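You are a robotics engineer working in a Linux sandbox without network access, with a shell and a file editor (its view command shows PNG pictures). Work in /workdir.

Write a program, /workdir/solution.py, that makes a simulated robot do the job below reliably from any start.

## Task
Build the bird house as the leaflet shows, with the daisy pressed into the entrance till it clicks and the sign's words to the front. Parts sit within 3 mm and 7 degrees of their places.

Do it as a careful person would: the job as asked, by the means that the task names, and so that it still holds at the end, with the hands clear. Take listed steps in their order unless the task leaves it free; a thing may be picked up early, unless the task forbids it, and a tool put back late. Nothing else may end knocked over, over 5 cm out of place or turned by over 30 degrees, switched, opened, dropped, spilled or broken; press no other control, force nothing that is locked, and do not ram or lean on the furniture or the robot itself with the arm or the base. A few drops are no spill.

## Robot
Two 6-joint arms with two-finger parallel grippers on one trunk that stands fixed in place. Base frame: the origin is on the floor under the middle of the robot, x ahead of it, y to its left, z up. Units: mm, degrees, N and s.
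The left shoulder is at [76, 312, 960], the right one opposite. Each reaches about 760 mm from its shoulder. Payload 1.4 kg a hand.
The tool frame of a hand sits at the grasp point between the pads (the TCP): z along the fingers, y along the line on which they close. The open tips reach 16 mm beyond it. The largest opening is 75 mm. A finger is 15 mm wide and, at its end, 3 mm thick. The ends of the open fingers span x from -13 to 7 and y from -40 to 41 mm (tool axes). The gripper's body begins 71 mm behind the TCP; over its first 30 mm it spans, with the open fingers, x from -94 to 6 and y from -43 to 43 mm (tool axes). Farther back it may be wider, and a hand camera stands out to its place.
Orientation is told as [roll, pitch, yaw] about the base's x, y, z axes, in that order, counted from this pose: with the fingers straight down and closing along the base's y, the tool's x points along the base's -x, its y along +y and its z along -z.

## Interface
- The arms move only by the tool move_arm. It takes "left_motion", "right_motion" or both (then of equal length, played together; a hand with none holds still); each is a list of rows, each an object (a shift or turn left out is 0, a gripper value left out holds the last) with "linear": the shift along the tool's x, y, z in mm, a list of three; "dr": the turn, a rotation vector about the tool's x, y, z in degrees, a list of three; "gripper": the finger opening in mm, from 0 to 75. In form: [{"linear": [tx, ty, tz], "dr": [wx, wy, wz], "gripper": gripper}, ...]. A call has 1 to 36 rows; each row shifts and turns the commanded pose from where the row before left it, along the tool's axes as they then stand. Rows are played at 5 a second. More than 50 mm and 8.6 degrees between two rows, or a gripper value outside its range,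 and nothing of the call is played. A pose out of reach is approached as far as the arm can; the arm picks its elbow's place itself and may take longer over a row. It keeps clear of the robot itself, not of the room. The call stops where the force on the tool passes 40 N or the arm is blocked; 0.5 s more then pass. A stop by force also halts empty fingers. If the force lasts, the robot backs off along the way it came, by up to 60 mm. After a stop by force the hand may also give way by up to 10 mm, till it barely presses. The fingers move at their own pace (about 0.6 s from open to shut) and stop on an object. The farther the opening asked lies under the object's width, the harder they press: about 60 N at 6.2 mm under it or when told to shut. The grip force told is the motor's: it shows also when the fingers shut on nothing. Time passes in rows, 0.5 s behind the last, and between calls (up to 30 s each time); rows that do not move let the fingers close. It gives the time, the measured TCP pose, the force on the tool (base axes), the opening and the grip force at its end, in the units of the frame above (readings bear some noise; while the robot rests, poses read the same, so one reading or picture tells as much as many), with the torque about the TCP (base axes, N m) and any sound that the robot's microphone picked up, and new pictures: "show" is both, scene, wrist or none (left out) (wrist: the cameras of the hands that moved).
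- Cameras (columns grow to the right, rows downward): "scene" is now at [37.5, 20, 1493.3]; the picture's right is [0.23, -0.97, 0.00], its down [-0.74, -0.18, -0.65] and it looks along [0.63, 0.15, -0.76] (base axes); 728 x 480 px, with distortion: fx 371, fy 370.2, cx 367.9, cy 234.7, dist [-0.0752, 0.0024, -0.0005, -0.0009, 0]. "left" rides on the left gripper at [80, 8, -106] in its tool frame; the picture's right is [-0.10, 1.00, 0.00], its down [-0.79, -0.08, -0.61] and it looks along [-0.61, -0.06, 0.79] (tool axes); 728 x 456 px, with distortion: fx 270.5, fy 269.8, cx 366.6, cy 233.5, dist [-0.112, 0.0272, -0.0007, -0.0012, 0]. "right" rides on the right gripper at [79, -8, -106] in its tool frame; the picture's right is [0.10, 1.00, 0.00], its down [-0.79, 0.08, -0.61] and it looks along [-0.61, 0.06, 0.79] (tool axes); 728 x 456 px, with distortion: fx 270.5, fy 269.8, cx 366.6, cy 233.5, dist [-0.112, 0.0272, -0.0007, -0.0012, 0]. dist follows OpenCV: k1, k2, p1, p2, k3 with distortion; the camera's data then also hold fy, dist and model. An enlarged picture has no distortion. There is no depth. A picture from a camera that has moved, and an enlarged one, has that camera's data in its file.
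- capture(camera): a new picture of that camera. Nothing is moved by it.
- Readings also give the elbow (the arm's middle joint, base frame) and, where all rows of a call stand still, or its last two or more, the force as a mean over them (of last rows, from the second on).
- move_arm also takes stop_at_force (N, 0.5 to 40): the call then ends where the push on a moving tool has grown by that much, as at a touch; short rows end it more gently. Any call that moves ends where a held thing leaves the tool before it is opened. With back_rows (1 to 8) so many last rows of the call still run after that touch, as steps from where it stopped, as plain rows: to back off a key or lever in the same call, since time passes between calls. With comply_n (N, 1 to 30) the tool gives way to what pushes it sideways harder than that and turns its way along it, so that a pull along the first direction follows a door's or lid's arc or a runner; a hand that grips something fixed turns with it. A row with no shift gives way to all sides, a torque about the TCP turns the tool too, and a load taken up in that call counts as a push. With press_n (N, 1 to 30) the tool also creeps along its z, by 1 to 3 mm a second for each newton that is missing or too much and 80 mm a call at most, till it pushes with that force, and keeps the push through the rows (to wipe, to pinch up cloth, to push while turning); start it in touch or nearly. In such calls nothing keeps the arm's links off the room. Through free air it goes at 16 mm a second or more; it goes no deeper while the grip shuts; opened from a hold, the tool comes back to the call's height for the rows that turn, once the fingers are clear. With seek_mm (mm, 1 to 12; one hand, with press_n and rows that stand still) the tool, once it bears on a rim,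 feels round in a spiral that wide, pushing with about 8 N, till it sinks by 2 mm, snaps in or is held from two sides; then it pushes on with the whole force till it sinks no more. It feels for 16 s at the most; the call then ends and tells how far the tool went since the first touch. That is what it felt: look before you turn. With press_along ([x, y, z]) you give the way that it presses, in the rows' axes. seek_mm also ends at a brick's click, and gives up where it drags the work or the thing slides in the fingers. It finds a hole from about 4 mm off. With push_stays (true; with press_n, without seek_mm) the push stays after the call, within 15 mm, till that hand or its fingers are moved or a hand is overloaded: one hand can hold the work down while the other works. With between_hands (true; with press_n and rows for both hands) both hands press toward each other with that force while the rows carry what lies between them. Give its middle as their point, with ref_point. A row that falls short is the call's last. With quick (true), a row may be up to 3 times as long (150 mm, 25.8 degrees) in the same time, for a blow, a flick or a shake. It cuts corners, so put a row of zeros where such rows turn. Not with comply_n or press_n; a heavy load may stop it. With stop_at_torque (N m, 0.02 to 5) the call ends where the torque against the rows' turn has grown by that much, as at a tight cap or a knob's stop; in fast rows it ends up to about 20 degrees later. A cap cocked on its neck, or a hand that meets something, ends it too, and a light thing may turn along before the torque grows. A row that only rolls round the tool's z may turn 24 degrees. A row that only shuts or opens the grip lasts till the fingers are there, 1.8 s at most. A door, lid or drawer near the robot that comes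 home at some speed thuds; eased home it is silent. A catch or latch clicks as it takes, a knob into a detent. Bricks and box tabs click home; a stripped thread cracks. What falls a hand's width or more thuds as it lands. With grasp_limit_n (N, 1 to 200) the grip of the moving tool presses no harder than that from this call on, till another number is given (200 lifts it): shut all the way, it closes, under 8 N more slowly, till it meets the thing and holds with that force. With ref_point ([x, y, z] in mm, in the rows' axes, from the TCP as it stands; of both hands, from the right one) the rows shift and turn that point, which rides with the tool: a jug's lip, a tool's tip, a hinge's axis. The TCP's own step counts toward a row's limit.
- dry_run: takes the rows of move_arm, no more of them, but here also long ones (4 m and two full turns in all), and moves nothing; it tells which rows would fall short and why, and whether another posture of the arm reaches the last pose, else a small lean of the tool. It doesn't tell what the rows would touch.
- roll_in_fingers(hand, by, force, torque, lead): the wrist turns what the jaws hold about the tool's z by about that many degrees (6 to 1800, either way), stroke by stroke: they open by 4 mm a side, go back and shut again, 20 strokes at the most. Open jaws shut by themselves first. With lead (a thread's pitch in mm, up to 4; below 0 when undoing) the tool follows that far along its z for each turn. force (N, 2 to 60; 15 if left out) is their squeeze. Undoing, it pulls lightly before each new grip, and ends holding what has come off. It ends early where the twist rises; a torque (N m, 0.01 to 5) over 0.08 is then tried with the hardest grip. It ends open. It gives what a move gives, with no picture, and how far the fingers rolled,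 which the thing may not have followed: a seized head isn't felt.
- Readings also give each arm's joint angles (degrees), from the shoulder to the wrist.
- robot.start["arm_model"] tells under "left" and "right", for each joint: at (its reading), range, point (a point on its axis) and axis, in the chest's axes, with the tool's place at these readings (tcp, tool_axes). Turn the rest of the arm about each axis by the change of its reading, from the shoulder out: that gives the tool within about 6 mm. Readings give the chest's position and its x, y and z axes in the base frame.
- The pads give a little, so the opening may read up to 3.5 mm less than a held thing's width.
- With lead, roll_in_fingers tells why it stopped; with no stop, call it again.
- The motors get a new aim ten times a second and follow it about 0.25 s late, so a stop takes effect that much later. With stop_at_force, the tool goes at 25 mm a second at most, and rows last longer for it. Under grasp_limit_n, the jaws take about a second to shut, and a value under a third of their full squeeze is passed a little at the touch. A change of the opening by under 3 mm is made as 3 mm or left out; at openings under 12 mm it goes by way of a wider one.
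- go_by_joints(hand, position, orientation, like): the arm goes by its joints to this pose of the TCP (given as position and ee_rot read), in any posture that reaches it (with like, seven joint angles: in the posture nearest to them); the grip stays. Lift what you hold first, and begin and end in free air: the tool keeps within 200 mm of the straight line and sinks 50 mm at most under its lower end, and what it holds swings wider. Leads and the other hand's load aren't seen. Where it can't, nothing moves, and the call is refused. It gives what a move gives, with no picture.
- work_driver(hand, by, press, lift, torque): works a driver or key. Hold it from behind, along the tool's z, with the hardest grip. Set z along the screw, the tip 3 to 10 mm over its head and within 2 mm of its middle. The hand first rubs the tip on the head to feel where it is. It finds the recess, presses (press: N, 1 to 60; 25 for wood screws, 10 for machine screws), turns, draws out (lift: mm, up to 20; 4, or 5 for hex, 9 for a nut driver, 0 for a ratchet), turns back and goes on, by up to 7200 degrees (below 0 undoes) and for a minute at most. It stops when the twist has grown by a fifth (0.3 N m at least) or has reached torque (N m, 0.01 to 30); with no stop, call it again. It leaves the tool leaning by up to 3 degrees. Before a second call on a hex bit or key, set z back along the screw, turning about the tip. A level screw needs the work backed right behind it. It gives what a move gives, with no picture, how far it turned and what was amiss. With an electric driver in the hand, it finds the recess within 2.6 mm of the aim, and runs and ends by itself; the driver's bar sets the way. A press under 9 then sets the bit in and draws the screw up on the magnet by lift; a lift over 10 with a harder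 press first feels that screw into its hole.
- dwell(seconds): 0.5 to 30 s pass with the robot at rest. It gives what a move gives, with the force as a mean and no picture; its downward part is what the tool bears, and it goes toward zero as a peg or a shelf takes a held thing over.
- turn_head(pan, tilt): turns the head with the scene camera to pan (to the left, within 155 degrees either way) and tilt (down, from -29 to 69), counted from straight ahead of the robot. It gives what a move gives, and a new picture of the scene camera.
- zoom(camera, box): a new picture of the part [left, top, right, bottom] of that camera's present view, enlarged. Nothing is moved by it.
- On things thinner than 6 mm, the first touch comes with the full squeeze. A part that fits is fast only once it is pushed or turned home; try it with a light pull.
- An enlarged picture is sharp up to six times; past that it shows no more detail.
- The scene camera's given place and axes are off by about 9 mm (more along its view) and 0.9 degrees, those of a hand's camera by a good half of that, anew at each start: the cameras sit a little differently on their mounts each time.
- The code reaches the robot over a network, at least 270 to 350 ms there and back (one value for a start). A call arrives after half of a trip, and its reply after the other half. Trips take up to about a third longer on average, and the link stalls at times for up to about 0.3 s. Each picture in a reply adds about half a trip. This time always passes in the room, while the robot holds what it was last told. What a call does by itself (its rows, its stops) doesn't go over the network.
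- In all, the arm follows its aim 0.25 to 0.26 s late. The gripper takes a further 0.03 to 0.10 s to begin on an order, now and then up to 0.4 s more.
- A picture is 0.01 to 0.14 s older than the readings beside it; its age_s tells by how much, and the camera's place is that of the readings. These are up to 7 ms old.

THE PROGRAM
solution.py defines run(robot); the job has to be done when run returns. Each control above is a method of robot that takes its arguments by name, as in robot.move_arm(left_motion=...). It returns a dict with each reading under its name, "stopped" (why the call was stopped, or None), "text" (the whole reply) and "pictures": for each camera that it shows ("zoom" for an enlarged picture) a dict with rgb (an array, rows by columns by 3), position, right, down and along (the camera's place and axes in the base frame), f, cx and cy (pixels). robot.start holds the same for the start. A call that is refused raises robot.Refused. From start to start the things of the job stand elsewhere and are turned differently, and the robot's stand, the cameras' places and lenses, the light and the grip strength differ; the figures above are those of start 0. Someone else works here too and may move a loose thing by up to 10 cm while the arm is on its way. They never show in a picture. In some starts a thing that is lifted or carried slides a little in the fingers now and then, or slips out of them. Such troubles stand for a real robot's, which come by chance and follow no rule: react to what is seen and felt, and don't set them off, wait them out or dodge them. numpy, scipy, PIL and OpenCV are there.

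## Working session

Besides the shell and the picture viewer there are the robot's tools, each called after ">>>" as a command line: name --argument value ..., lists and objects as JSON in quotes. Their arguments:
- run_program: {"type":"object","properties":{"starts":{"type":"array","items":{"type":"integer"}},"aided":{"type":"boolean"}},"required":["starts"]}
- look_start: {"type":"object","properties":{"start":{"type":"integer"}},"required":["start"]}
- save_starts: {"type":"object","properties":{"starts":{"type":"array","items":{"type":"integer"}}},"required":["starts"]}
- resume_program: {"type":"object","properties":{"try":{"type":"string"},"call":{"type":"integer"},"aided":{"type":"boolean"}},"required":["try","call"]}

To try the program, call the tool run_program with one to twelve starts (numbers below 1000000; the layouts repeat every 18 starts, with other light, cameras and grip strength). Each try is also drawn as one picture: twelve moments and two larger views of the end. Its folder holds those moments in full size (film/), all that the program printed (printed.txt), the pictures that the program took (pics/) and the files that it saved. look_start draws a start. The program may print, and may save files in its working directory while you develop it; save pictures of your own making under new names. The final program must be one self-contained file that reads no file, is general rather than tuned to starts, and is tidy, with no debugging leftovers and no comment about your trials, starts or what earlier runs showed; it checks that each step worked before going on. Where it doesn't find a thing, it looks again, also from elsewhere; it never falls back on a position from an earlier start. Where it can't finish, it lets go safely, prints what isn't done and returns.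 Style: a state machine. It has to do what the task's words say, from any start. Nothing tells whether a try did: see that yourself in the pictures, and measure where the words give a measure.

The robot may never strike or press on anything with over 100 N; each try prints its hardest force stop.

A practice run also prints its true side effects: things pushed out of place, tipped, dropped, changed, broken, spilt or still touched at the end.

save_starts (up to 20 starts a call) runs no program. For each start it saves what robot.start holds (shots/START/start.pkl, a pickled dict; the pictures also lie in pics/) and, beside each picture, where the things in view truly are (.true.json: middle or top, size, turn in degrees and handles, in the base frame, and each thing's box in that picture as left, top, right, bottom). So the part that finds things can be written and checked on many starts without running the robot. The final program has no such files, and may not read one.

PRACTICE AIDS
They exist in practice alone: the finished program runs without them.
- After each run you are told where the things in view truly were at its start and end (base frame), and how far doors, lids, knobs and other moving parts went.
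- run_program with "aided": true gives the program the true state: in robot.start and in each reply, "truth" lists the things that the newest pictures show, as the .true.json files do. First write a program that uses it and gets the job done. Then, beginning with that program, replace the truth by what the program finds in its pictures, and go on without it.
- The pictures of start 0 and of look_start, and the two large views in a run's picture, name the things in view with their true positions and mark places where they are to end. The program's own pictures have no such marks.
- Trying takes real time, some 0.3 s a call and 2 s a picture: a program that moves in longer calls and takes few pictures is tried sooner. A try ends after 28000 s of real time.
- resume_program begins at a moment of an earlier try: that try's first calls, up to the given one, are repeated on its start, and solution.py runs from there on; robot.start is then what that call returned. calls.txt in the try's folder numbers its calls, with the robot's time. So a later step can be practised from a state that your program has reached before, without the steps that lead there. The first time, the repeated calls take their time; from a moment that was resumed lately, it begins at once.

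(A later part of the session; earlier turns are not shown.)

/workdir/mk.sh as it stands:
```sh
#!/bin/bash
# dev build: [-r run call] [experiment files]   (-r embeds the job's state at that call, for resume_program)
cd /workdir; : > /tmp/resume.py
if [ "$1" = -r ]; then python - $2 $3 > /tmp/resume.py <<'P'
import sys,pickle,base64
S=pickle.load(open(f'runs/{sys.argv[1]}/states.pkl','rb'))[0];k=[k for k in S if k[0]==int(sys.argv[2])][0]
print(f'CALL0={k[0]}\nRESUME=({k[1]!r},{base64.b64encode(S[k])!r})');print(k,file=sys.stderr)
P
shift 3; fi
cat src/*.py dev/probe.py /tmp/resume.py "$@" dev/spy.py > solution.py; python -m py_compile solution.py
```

```bash
cd /workdir; sed -n 271,530p src/g_hand.py
```

```text
                for part in self.scene.missing():
                    self.scene.hunt(part, chart, None, lambda shape, pose, _: self.view(apply(pose, shape.points), 30))

    # ------------------------------------------------------------ taking and letting go

    def grasp(self, part, grasp, way):
        """Shuts the fingers on a part."""
        self.travel(shift(way.back) @ way.part @ grasp.hand, opening=opening_for(grasp, PICK_PLAY))
        pose = self.find(part, way.part)
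        if pose is None:
            self.step_back()
            pose = self.find(part, way.part)
            if pose is None:
                if part.step is None:
                    part.lose(part.pose)
                raise Trouble(f"the {part.kind.name} is not where it was")
            self.travel(shift(way.back) @ pose @ grasp.hand)
        hand = pose @ grasp.hand
        self.refuge = shift(way.back) @ hand
        self.go(*[shift(way.back * share) @ hand for share in (0.8, 0.55)], speed=12)
        tight = self.gap < grasp.width + 9
        if tight:
            self.settle(shift(way.back * 0.55) @ hand, 0.8)
        self.go(shift(way.back * 0.3) @ hand, hand, speed=8, lag=between(np.eye(4), self.lag, 1.0 if tight else 0.7))
        if self.settle(hand) > 4 and not grasp.low:
            raise Trouble(f"the fingers are stopped short of the {part.kind.name}")
        self.idle = self.lag
        if grasp.low:
            self.go(shift(0, 0, -4) @ hand, speed=3, lag=self.idle)
        self.grip(0)
        self.hold = self.first_hold = nudge(offset(self.pose, hand) * (1, 0, 1, 0, 1, 0)) @ inv(grasp.hand)
        self.taken_by, self.held_gap, self.setbacks = grasp, self.gap, 0
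        if abs(self.gap - grasp.width + 1.6) > 3.2 or self.gap < 1.5:
            raise Trouble(f"the fingers missed the {part.kind.name}")

    def take(self, part, plan):
        self.grasp(part, plan.grasp, plan.pick)
        self.part, part.held, hand = part, True, self.pose
        self.fly(shift(part.out / 2) @ hand, shift(part.out) @ hand, speed=9, lag=self.lag)

    def check_grip(self):
        if self.part and self.gap < max(1.0, self.held_gap - 8):
            part, self.part = self.part, None
            part.lose(self.pose)
            raise Trouble(f"the {part.kind.name} has slipped from the fingers")

    def put_down(self):
        """Lowers the held part onto the nearest bare piece of board or table and lets it go there."""
        kind, hand, room = self.part.kind, self.pose, self.room()
        lowest = apply(hand @ self.hold, kind.solid.points)[:, 2].min()
        spots = sorted(grid((300, 30), (300, 30), None), key=norm)
        goals = [shift(spot + Z * (self.scene.ground(hand[:3, 3] + spot) + 9 - lowest)) @ hand for spot in spots]
        self.travel(*itertools.compress(goals, room.gap(placed(self.balls(75), goals)) > 8))
        self.go(shift(0, 0, -12) @ self.pose, speed=5, lag=self.idle)
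        self.let_go(self.present_grasp(), Way(0, self.pose @ self.hold, Z * 60))

    def let_go(self, grasp, way, play=PLACE_PLAY):
        """Opens the fingers and draws them away from the part, as far as the arm reaches."""
        self.grip(opening_for(grasp, play))
        if self.part:
            self.part.lose(way.part)
            self.part = None
        poses = [shift(way.back * share) @ self.pose for share in (0.3, 0.6, 1)]
        self.fly(*poses[:1 + (self.solve(poses[1:])[1] > 0).sum()], speed=10, lag=self.idle)

    def set_right(self, part, grasp, way, motion):
        """Moves a part that is built in by a little."""
        self.grasp(part, grasp, way)
        goal = shift(Z) @ motion @ self.pose
        self.go(goal, speed=3, lag=self.idle)
        self.settle(goal, 0.6)
        self.idle = self.lag
        self.let_go(grasp, way)
        part.seat = inv(self.scene.bases["plate"]) @ motion @ self.scene.pose_of(part)

    # ------------------------------------------------------------ putting parts in

    def carry(self, plan):
        """Brings the held part before its place. Gives the base's pose as the hand's camera shows it."""
        place, out = plan.goal, plan.goal.out
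        rim = apply(plan.place.part @ shift(0, 0, place.sink - 12), self.part.kind.mouth)
        stands = [shift(out + unit(out) * more) @ plan.place.part @ inv(self.hold) for more in (27, 12, 0)]
        easy = itertools.compress(stands[:2], self.solve(stands[:2])[1] > 7)
        self.travel(*[stand for stand in easy if self.sees(stand, rim).any()], stands[2])
        base = self.take_note(place.base, self.sight_place(plan, self.scene.bases[place.base])[0])
        self.refuge = self.pose
        return base

    def height(self, goal):
        """How far the held part is from its goal, along the way in."""
        return (inv(goal) @ self.pose @ self.hold)[2, 3]

    def lead(self, goal, shifts):
        """Takes the aim, row by row, to where the held part is so shifted from a goal. Gives its height then."""
        self.play([read @ self.idle for read in self.reads_for([goal @ shift(s) @ inv(self.hold) for s in shifts])])
        self.check_grip()
        return self.height(goal)

    def hover(self, goal, height):
        """Brings the held part to a height over its goal, always from above, so that the arm lags alike.

        Tells whether it hangs free there.
        """
        now, hand = self.height(goal), self.pose
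        rise = [shift(goal[:3, 2] * (height + 12 - now)) @ hand] if now < height + 8 else []
        self.go(*rise, goal @ shift(0, 0, height + 10) @ inv(self.hold), speed=9, lag=self.idle)
        now = self.lead(goal, np.outer(np.add(height, (6, 3, 1, 0)), Z))
        self.refuge = shift(goal[:3, 2] * 18) @ self.pose
        if now > height + 1.8 and self.lead(goal, np.outer(np.add(height, (-1.7, -3.4)), Z)) > now - 1.0:
            return False
        self.idle = self.lag
        return True

    def felt(self, goal, sink, touches):
        """Moves a goal to the height at which the held part has touched its rim.

        It moves by turns along the way in and along the line of sight, about which a picture tells least.
        """
        if not touches:
            return goal
        heights = sorted((inv(goal) @ touch @ self.hold)[2, 3] for touch in touches[-3:])
        excess = heights[len(heights) // 2] - sink
        way = axis = goal[:3, 2]
        if len(touches) % 2 == 0 and abs(excess) < 4.5:
            sight = unit(apply(self.pose @ self.hold, self.part.kind.mouth).mean(0) - (self.pose @ self.mount)[:3, 3])
            way = axis + 20 * (sight @ axis) * sight
        return shift(way * excess / (way @ axis)) @ goal

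    def enter(self, plan, base):
        """Tries till the held part has entered its place. Gives its goal."""
        kind, sink, touches = self.part.kind, plan.goal.sink, []
        seen = nearest_twin(kind, base @ plan.goal.slot, plan.place.part)
        for attempt, aside in enumerate(ASIDES):
            if not self.hover(self.felt(seen, sink, touches), sink + (10 if attempt == 0 else 3.5)):
                touches.append(self.pose)
                continue
            base, seen = self.sight_place(plan, base)
            goal = self.felt(seen, sink, touches)
            miss = np.abs(apply(inv(goal) @ self.pose @ self.hold, kind.mouth) - kind.mouth)[:, :2]
            if (miss > kind.slack + 1.3).any() or not 0.5 < self.height(goal) - sink < 7:
                continue
            aim = goal @ shift(*aside * kind.slack, sink)
            if self.lead(aim, TOUCHING) < -0.6 and self.lead(aim, SINKING) < -3.1:
                return goal
            touches.append(self.pose)
            entered = min(-3.1, self.height(aim) - 1.5)
            if kind not in PANELS and self.lead(aim, np.r_[RUBBING, SINKING]) < entered:
                return goal
        raise Trouble(f"the {kind.name} does not go in")

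    def push_home(self, goal, sink):
        """Lowers a part that has entered its place, presses it down if it needs that and takes the push off it."""
        kind, short = self.part.kind, self.present_grasp().shortfall(sink)
        goal, axis, entered, force = goal @ shift(0, 0, short), goal[:3, 2], self.pose, 0
        start = self.height(goal)
        while force <= kind.push and (height := self.height(goal)) > (1.5 if short > 3 else -8):
            stride = np.clip(height + (short <= 3), 3, 6 if height > start - 4 else 12)
            self.go(*[shift(axis * (height - start - stride * share)) @ entered for share in (0.5, 1)], speed=6,
                    lag=self.idle @ self.strain(-axis * force))
            self.check_grip()
            if height - self.height(goal) < min(stride / 2, 2):
                if self.height(goal) < 5 and force >= kind.push - 4:
                    break
                force += 4
        height = self.height(goal)
        self.go(shift(axis * 2) @ self.pose, speed=6, lag=self.idle)
        if not -7 < height < 0.45 * sink:
            raise Trouble(f"the {kind.name} sticks on its way in")
        if kind in CROWN:
            self.settle(shift(axis * (height - start + 1)) @ entered)
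            self.idle = self.lag

    def press_home(self, goal):
        """Presses the held part till it clicks, while the other hand holds the work down and against the push."""
        axis, helper = goal[:3, 2], self.other
        home, rest = self.reads_for([goal @ shift(0, 0, 1) @ inv(self.hold)])[0] @ self.idle, helper.aim

        def press(force, weight=14):
            lead = helper.strain(axis * 0.7 * force - Z * weight)
            aims = {self: home @ self.strain(-axis * force),
                    helper: between(rest, rest @ lead, min(1, LONGEST_LEAD / norm(lead[:3, 3])))}
            before = {hand: hand.read for hand in aims}
            reply = self.link.call("move_arm", **{
                f"{hand.name}_motion": hand.motion([between(hand.aim, aim, k / 4) for k in (1, 2, 3, 4, 4, 4)])
                for hand, aim in aims.items()})
            for hand in aims:
                hand.aim = (before if reply["stopped"] else aims)[hand]
            return reply

        clicked = False
        for force in range(0, 37, 3):
            reply = press(force)
            clicked = re.search(r"heard:.*(snap|click)", reply["text"])
            if clicked or reply["stopped"] or self.height(goal) < -12:
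                break
        for share in (0.7, 0.35, 0):
            if not reply["stopped"]:
                reply = press(force * share, 14 if share else 8)
        helper.ease()
        if not clicked:
            raise Trouble(f"the {self.part.kind.name} does not click")

    def lay_down(self, plan, base):
        """Lowers the held part onto a flat top."""
        for height in (12, -1.5):
            goal = nearest_twin(self.part.kind, base @ plan.goal.slot, plan.place.part)
            self.go(shift(0, 0, height) @ goal @ inv(self.hold), speed=6, lag=self.idle)
            if height > 0:
                self.idle = self.lag
                base, _ = self.sight_place(plan, base)
        self.ease()

    # ------------------------------------------------------------ moving the plate

    def stroke(self, handle, path):
        """How the hand gets the plate farthest along a path by a built-in part: cost, grasp, way and plate poses."""
        scene, plate = self.scene, path[0]
        usable, best = usable_grasps(self, handle.kind)[:8], None
        fixed = self.room("plate", *[part for part in scene.parts if part.step is not None])
        for twin in handle.kind.twins:
            found = ways(self, handle.kind, usable, scene.pose_of(handle), Z * 5, self.room(handle), PICK_PLAY, [twin])
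            for grasp, way in found.items():
                hands = np.array(path) @ inv(plate) @ way.part @ grasp.hand
                joints, slack = self.solve(np.r_[hands, shift(backs(hands[0])[1]) @ hands])
                fine = (slack > 7) & (fixed.gap(arm_balls(self, joints, hand_balls(40))) > 8)
                length = np.argmin(np.r_[fine.reshape(2, -1).all(0), False])
                cost = grasp.cost + way.cost - length
                if length > 1 and (best is None or cost < best[0]):
                    best = cost, grasp, way, path[:length]
        return best

    def shove(self, handle, grasp, way, path):
        """Takes the plate along a path by a built-in part."""
        self.grasp(handle, grasp, way)
        grip, self.refuge = inv(path[0]) @ self.pose, None
        self.go(*[shift(0, 0, -2) @ plate @ grip for plate in path[1:]], speed=10, lag=self.idle, stop_at_force=20)
        for last in (False, False, False, True):
            guess = self.pose @ inv(grip)
            view = self.view()
            seen = locate([view], PLATE, guess, (6, 6, 2, 1, 1, 6), across(view, guess, 14, 1, 14, 1.5),
                          self.in_view("plate", plate=guess))
            if seen.support < SURE:
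                self.ease()
                break
            plate = self.scene.bases["plate"] = standing(*seen.pose[:2, 3], PLATE_TOP, yaw_of(seen.pose))
            further = path[-1] @ inv(plate) @ self.pose
            there = (np.abs(offset(plate, path[-1])) < (4, 4, 9, 9, 9, 2.5)).all()
            if last or there or self.solve([further])[1][0] < 2:
                upright = seen.pose @ inv(path[0]) @ way.part @ grasp.hand
                self.go(upright, speed=6, lag=self.idle)
                self.settle(upright, 1.5)
                self.idle = self.lag
                break
            self.go(further, speed=6, lag=self.lag)
        self.let_go(grasp, way._replace(back=backs(self.pose)[1]))
```

```bash
cd /workdir; cat src/c_parts.py
```

```text
# ---------------------------------------------------------------- the kit
# Each part has x to its right and y to its back, and its origin where it bears on what carries it.

def mirrored(half):
    """A whole outline from its right half, which is listed from the bottom up."""
    return list(half) + [(-x, z) for x, z in half[::-1] if x]


def peg(width, thick, length):
    return slab(mirrored([(width / 2 - 0.8, -length), (width / 2, 2.5 - length), (width / 2, 0)]), thick)


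def on_faces(outline, thick):
    return [mark(outline, side * thick / 2, UPRIGHT) for side in (-1, 1)]


POST_HOLES = [(42, 64), (-42, 64), (42, -20), (-42, -20)]
PLATE = Shape([block(200, 160, -16, 0)],
              [mark(rectangle(13, 13, x, y), 0) for x, y in POST_HOLES]
              + [mark(rectangle(41, 5, x, -68), 0) for x in (-60, 60)] + [mark(rectangle(9, 5, -73.5, -46), 0)]
              + [mark(oval(24, 13, x, y, 20), 0) for x, y in ((2, -38), (-2, -54), (2, -70))])

POST_SIDE = np.array([(10, -10, 0), (10, -2.6, 0), (5.7, -2.6, 0), (5.7, 2.6, 0), (10, 2.6, 0)])
POST = Shape([Prism(np.concatenate([apply(turn(Z * 90 * k), POST_SIDE)[:, :2] for k in range(4)]), 0, 100),
              peg(12, 12, 11)], (), 2.5)
WALL = Shape([slab(mirrored([(34, 0), (35.5, 3), (35.5, 97), (34, 100)]), 4)], (), 2.5)
GABLE_OUTLINE = mirrored([(34, 0), (35.5, 3), (35.5, 119), (0, 154)])
GABLE = Shape([slab(GABLE_OUTLINE, 4)], (), 2.5)
ENTRANCE_HEIGHT = 84
ENTRANCE = Shape([slab(GABLE_OUTLINE, 4)],
                 [rim for size in (25, 28, 39) for rim in on_faces(oval(size, size, 0, ENTRANCE_HEIGHT), 4)], 2.5)
PICKET = np.array(mirrored([(5, 0), (5, 33), (0, 40)]))
FENCE = Shape([slab(PICKET + (x, 0), 5) for x in (-24, -8, 8, 24)]
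              + [block(64, 4, low, low + 7) for low in (0, 20)] + [peg(40, 4, 11)], (), 1.5)
SIGN = Shape([peg(8, 4, 11.5), block(15, 11, 0, 4), block(12, 4, 4, 46), slab(oval(48, 32, 0, 60), 6)], (), 1.5)
BIRD = Shape([Prism(oval(4, 4, corners=16), -11.5, -10), Prism(oval(6, 6, corners=16), -10, 0),
              Prism(oval(12, 12, corners=16), 0, 3.6, fillet=0.3), slab(oval(30, 22, 0, 13.9), 14, fillet=2),
              slab(oval(14, 14, 11.4, 26.7), 12, fillet=1.2),
              slab([(17.5, 24.1), (25.5, 26.5), (17.5, 29.3)], 4, fillet=0.3),
              slab([(-12.4, 12.9), (-7.4, 20.1), (-23.2, 31.3), (-28.3, 24.1)], 6, fillet=0.8)],
             on_faces(oval(2.4, 2.4, 12.9, 28.6, 8), 12), 1.2)
PETAL = oval(16, 12.4, 19.3, 0, 16)
DAISY = Shape([Prism(ring(24, 17), -9, 0), Prism(ring(30, 17), 0, 15)]
              + [Prism(PETAL, 0, 3, turn(Z * 45 * k)) for k in range(8)], (), 1.5)
ROOF_SLOPE = [(0, 0), (66, -66), (69.5, -62.5), (3.5, 3.5)]
ROOF = Shape([slab(ROOF_SLOPE, 120), slab([(-x, z) for x, z in ROOF_SLOPE[::-1]], 120), block(14, 122, 2, 26),
              block(12, 78, -17.5, -4)], [mark(rectangle(6.7, 6.7), 26)])

BOARD = Shape([block(280, 300, -6, 0)], (), 6)
TABLE_TOP, BOARD_TOP, PLATE_TOP = 750.0, 756.0, 766.0

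# Colours, as the two contrasts of View.tones less those of the table.
LAWN, BROWN, GREEN, WHITE = (0.47, 0.17), (-0.39, 0.32), (0.2, 0.14), (0.03, -0.09)
PINK, BLUE, YELLOW = (-0.3, 0.0), (0.6, -0.5), (-0.22, 0.8)


@dataclasses.dataclass(eq=False)
class Grasp:
    """The hand's pose in a part's frame, and the part's width between the fingers; low ones touch the table."""
    hand: np.ndarray
    width: float
    tilt: float = 0.0
    cost: float = 0.0
    low: bool = False

    def shortfall(self, sink):
        """How far short of home the part has to be let go, because the fingers would meet its guides."""
        tips = apply(self.hand, [(-6, 0, 16), (6, 0, 16)])[:, 2].min()
        return max(0.0, sink + 3 - tips) if self.width > 66 else 0.0


def grasps(point, closing, width, depth=6.0, cost=0.0, turns=(0, 180), tilts=range(-120, 121, 10)):
    """Ways for the hand to hold a point of a part, at many tilts; closing is the heading of the closing line."""
    return [Grasp(tool_pose(point, closing - 90 + flip, tilt) @ shift(0, 0, -depth), width, tilt, cost)
            for flip in turns for tilt in tilts]


def tip_grasps(point, width, thick, cost, turns=(0, 180), spare=1.7):
    """Ways to hold a lying part across its width with the fingers' corners, which stay so far above its lower face."""
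    found = []
    for flip, side, slant in itertools.product(turns, (-1, 1), range(-50, 51, 10)):
        tilt, down = side * (90 - slant), apply(turn(Z * (flip - 90)), side * X)
        hand = tool_pose(point, flip - 90, tilt) @ shift(side * 3.5 * np.sign(slant), 0, -13.5)
        lowest = ((apply(hand, [(-6, 0, 16), (6, 0, 16)]) - point) @ down).max()
        found.append(Grasp(shift(down * (thick / 2 - spare - lowest)) @ hand, width, tilt, cost, spare < 2))
    return found


def grasps_along(heights, width, thick, turns=(0, 180), spare=1.7):
    return [grasp for z in heights for grasp in tip_grasps((0, 0, z), width, thick, 5 + spare / 7, turns, spare)]


def ranked(holds, tilt, leeway=30):
    """The grasps, with a cost for straying from a tilt, best first."""
    return sorted((dataclasses.replace(g, cost=g.cost + (abs(g.tilt - tilt) / leeway) ** 1.5) for g in holds),
                  key=lambda g: g.cost)


def hull(*solids):
    return Shape(solids, (), 9)


def lying(height, middle, sides=(90, -90)):
    """A part's poses on its faces, about the point of the table under its middle."""
    return [shift(0, 0, height) @ turn(X * side) @ shift(0, 0, -middle) for side in sides]


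class Kind:
    """A kind of part.

    shape, solid: its look and its rough solid. patch: the piece of it that has the colour.
    twins: in how many turns about its z it is the same. rests: its poses on a flat top.
    mouth: its points that first meet its place, sink mm before it is home. slack: how far these may be off in x and y.
    wobble: how far it may sit off its place (mm and degrees). push: the most force with which it is put in.
    holds: its grasps. tilt: the hand's tilt that suits it best. rolls: whether it may roll between the fingers.
    rough: more grasps, by which it can be got out of an awkward spot where it lies.
    """

    def __init__(self, name, shape, solid, colour, twins, rests, mouth, sink, slack, wobble, holds, tilt=25,
                 patch=None, rolls=False, push=8, rough=()):
        self.rolls, self.push, self.rough = rolls, push, list(rough)
        self.name, self.shape, self.solid, self.colour, self.rests = name, shape, solid, colour, rests
        self.mouth, self.sink, self.slack, self.wobble = np.array(mouth, float), sink, np.array(slack), wobble
        self.twins = [turn(Z * 360 * k / twins) for k in range(twins)]
        self.grasps = ranked(holds, tilt)
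        self.balls = np.c_[solid.points, np.zeros(len(solid.points))]
        self.patch = solid if patch is None else hull(*shape.solids[patch])


PEG_WOBBLE, PANEL_WOBBLE = (0.5, 0.5, 0.5, 1, 1, 3), (0.8, 0.6, 0.5, 1, 0.8, 1)
PANEL_MOUTH = [(-34, 0, 0), (34, 0, 0)]
GABLE_SOLID = hull(slab(mirrored([(35.5, 0), (35.5, 119), (0, 154)]), 4))


def gable_grasps(turns):
    return (grasps((0, 0, 112), 0, 71, 9, 0, turns) + grasps((0, 0, 126), 90, 4, 6, 4, turns)
            + grasps((0, 0, 112), 90, 4, 6, 4.2, turns) + tip_grasps((0, 0, 112), 71, 4, 4, turns))


A_POST = Kind("post", POST, hull(block(20, 20, 0, 100), block(12, 12, -11, 0)), WHITE, 4,
              lying(10, 50, (90,)) + [shift(0, 0, 11)], [(0, 0, -11)], 11, (0.5, 0.5), PEG_WOBBLE,
              grasps((0, 0, 80), 90, 20, 3, turns=(0,)) + grasps((0, 0, 80), 90, 20, 11, 2, (0,)),
              rough=[g for spare in (4, 14) for g in grasps_along(range(8, 95, 14), 20, 20, (0,), spare)])
A_WALL = Kind("side wall", WALL, hull(block(71, 4, 0, 100)), GREEN, 2,
              lying(2, 50, (90,)), PANEL_MOUTH, 100, (1.3, 0.45), PANEL_WOBBLE,
              grasps((0, 0, 90), 0, 71, 9, 0, (0,), range(-60, 61, 5)) + grasps((0, 0, 82), 90, 4, 6, 4, (0,))
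              + grasps((0, 0, 89), 90, 4, 6, 4.4, (0,)) + grasps((-12, 0, 87), 90, 4, 6, 4.8)
              + tip_grasps((0, 0, 85), 71, 4, 4, (0,)), push=4, rough=grasps_along(range(10, 95, 14), 71, 4, (0,)))
A_GABLE = Kind("plain gable", GABLE, GABLE_SOLID, GREEN, 2,
               lying(2, 70, (90,)), PANEL_MOUTH, 100, (1.3, 0.45), PANEL_WOBBLE, gable_grasps((0,)), push=4,
               rough=grasps_along(range(10, 110, 14), 71, 4, (0,)))
AN_ENTRANCE = Kind("entrance gable", ENTRANCE, GABLE_SOLID, GREEN, 1,
                   lying(2, 70), PANEL_MOUTH, 100, (1.3, 0.45), PANEL_WOBBLE, gable_grasps((0, 180)), push=4,
                   rough=grasps_along(range(10, 110, 14), 71, 4))
A_DAISY = Kind("daisy", DAISY, hull(Prism(oval(24, 24, corners=8), -9, 0), Prism(oval(55, 55, corners=12), 0, 2),
                                    Prism(oval(30, 30, corners=24), 0, 15)), YELLOW, 8,
               [shift(0, 0, 9), shift(0, 0, 15) @ turn(X * 180)], [(0, 0, -9)], 9, (0.5, 0.5), PEG_WOBBLE,
               [g for closing in (0, 15, 30) for g in grasps((0, 0, 9.7), closing, 30, 12, turns=(0,))], 0,
               slice(1, 2), True)
A_SIGN = Kind("sign", SIGN, hull(block(8, 4, -11.5, 0), block(15, 11, 0, 4), block(12, 4, 4, 46),
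                                 slab(oval(48, 32, 0, 60, 12), 6)), PINK, 1,
              lying(4.3, 35), [(0, 0, -11.5)], 11.5, (0.7, 0.4), PEG_WOBBLE,
              grasps((0, 0, 60), 90, 6, 6, 1) + grasps((-12, 0, 63), 90, 6, 6, 1.2) + grasps((0, 0, 60), 0, 48, 5)
              + tip_grasps((0, 0, 60), 48, 6, 4), patch=slice(3, 4), rough=grasps_along((16, 30), 12, 7))
A_FENCE = Kind("fence", FENCE, hull(block(64, 5, 0, 27), block(58, 5, 27, 40), block(40, 4, -11, 0)), WHITE, 2,
               lying(2.5, 15, (90,)), [(-19, 0, -11), (19, 0, -11)], 11, (0.7, 0.4), (0.5, 0.5, 0.5, 2, 0.5, 1),
               grasps((0, 0, 24), 90, 5, 6, 0.5, (0,)) + grasps((0, 0, 23.5), 0, 64, 7, 0, (0,), range(-60, 61, 5))
               + [g for x in (12, 22) for g in grasps((x, 0, 26), 90, 5, 8, 0.5 + x / 40)]
               + tip_grasps((0, 0, 23.5), 64, 5, 4, (0,)), rough=grasps_along((3.5,), 64, 5, (0,)))
A_ROOF = Kind("roof", ROOF, hull(*ROOF.solids), WHITE, 2,
              [shift(0, 0, 66)], [(0, -39, -17.5), (0, 39, -17.5)], 17.5, (2.0, 0.7), (1, 1, 1, 1.5, 2, 1.5),
              grasps((0, 0, 13), 0, 14, 11, turns=(0,)), push=0)
A_BIRD = Kind("bird", BIRD, hull(block(6, 6, -11, 0), block(12, 12, 0, 4), slab(oval(30, 21, 0, 14, 8), 14),
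                                 block(14, 12, 20, 34, 12), block(53, 6, 22, 30, -1)), BLUE, 1,
              [shift(0, 0, 11.5)] + lying(7, 14), [(0, 0, -11.5)], 11.5, (0.5, 0.5), (0.5, 0.5, 0.5, 2, 2, 4),
              grasps((0, 0, 15), 90, 14, 8) + grasps((0, 0, 17), 90, 14, 8, 0.5, tilts=(-55, -45, -35, 35, 45, 55))
              + grasps((-1.2, 0, 25.5), 0, 53, 7, 1.0) + tip_grasps((-1.2, 0, 25.5), 53, 14, 2),
              patch=slice(3, 7), rolls=True, push=0)
PANELS = (A_WALL, A_GABLE, AN_ENTRANCE)
CROWN = (A_ROOF, A_BIRD)  # these sway along the ridge with the loose gables that carry them

# Grasps of parts that are built in: to steady the gable, and to set the roof or a post right.
STEADYING = ranked(grasps((0, 0, 131), 90, 4), 70, 15)
RIGHTING = {A_ROOF: ranked(grasps((0, -38, 15), 0, 14, 11), 25), A_POST: A_POST.grasps}

# The leaflet's steps: each part, its place on the plate, and the earlier steps whose parts guide it there.
Step = collections.namedtuple("Step", "kind slot guides")
STEPS = [Step(A_POST, shift(x, y, 0), ()) for x, y in POST_HOLES] + [
    Step(A_WALL, standing(42, 22, 0, 90), (2, 0)), Step(A_WALL, standing(-42, 22, 0, 90), (3, 1)),
    Step(A_GABLE, shift(0, 64, 0), (1, 0)), Step(AN_ENTRANCE, shift(0, -20, 0), (3, 2)),
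    Step(A_DAISY, shift(0, -22, ENTRANCE_HEIGHT) @ UPRIGHT, (7,)), Step(A_SIGN, shift(-73.5, -46, 0), ()),
    Step(A_FENCE, shift(-60, -68, 0), ()), Step(A_FENCE, shift(60, -68, 0), ()),
    Step(A_ROOF, shift(0, 22, 154), (7, 6)), Step(A_BIRD, shift(0, 22, 180), (12,))]
ROOF_STEP = 12

# The holders on the two boards: the part that each carries, its place, its hole's width and depth, and its height.
HOLDERS = {"left": [(A_POST, (x, -110, 12), (13, 13, 12)) for x in (105, 35, -35, -105)]
           + [(A_WALL, (x, -20, 0), (73, 5, 20)) for x in (65, -65)]
           + [(A_GABLE, (-65, 90, 0), (73, 5, 20)), (AN_ENTRANCE, (65, 90, 0), (73, 5, 20))],
           "right": [(A_SIGN, (95, -30, 12), (9, 5, 12)), (A_BIRD, (100, 85, 12), (6.4, 6.4, 12))]
           + [(A_FENCE, (x, -110, 12), (41, 5, 12)) for x in (-85, 15)]}


def holder(place, size):
    (x, y, _), (w, d, h) = place, size
    return Shape([block(w + 12, d + 12, 0, h, x, y)],
                 [mark(rectangle(w, d, x, y), h), mark(rectangle(w + 12.2, d + 12.2, x, y), 0.1)], 1.5)


def board(holders):
    shapes = [holder(place, size) for _, place, size in holders]
    return Shape(BOARD.solids + [shape.solids[0] for shape in shapes], sum((shape.marks for shape in shapes), []), 5)


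BOARDS = {side: board(holders) for side, holders in HOLDERS.items()}
```

```bash
cd /workdir; ./mk.sh; df -h /workdir | tail -1; du -sh runs | tail -1
```

```text
/dev/vda        252G   17G   65G  21% /
15G	runs
```

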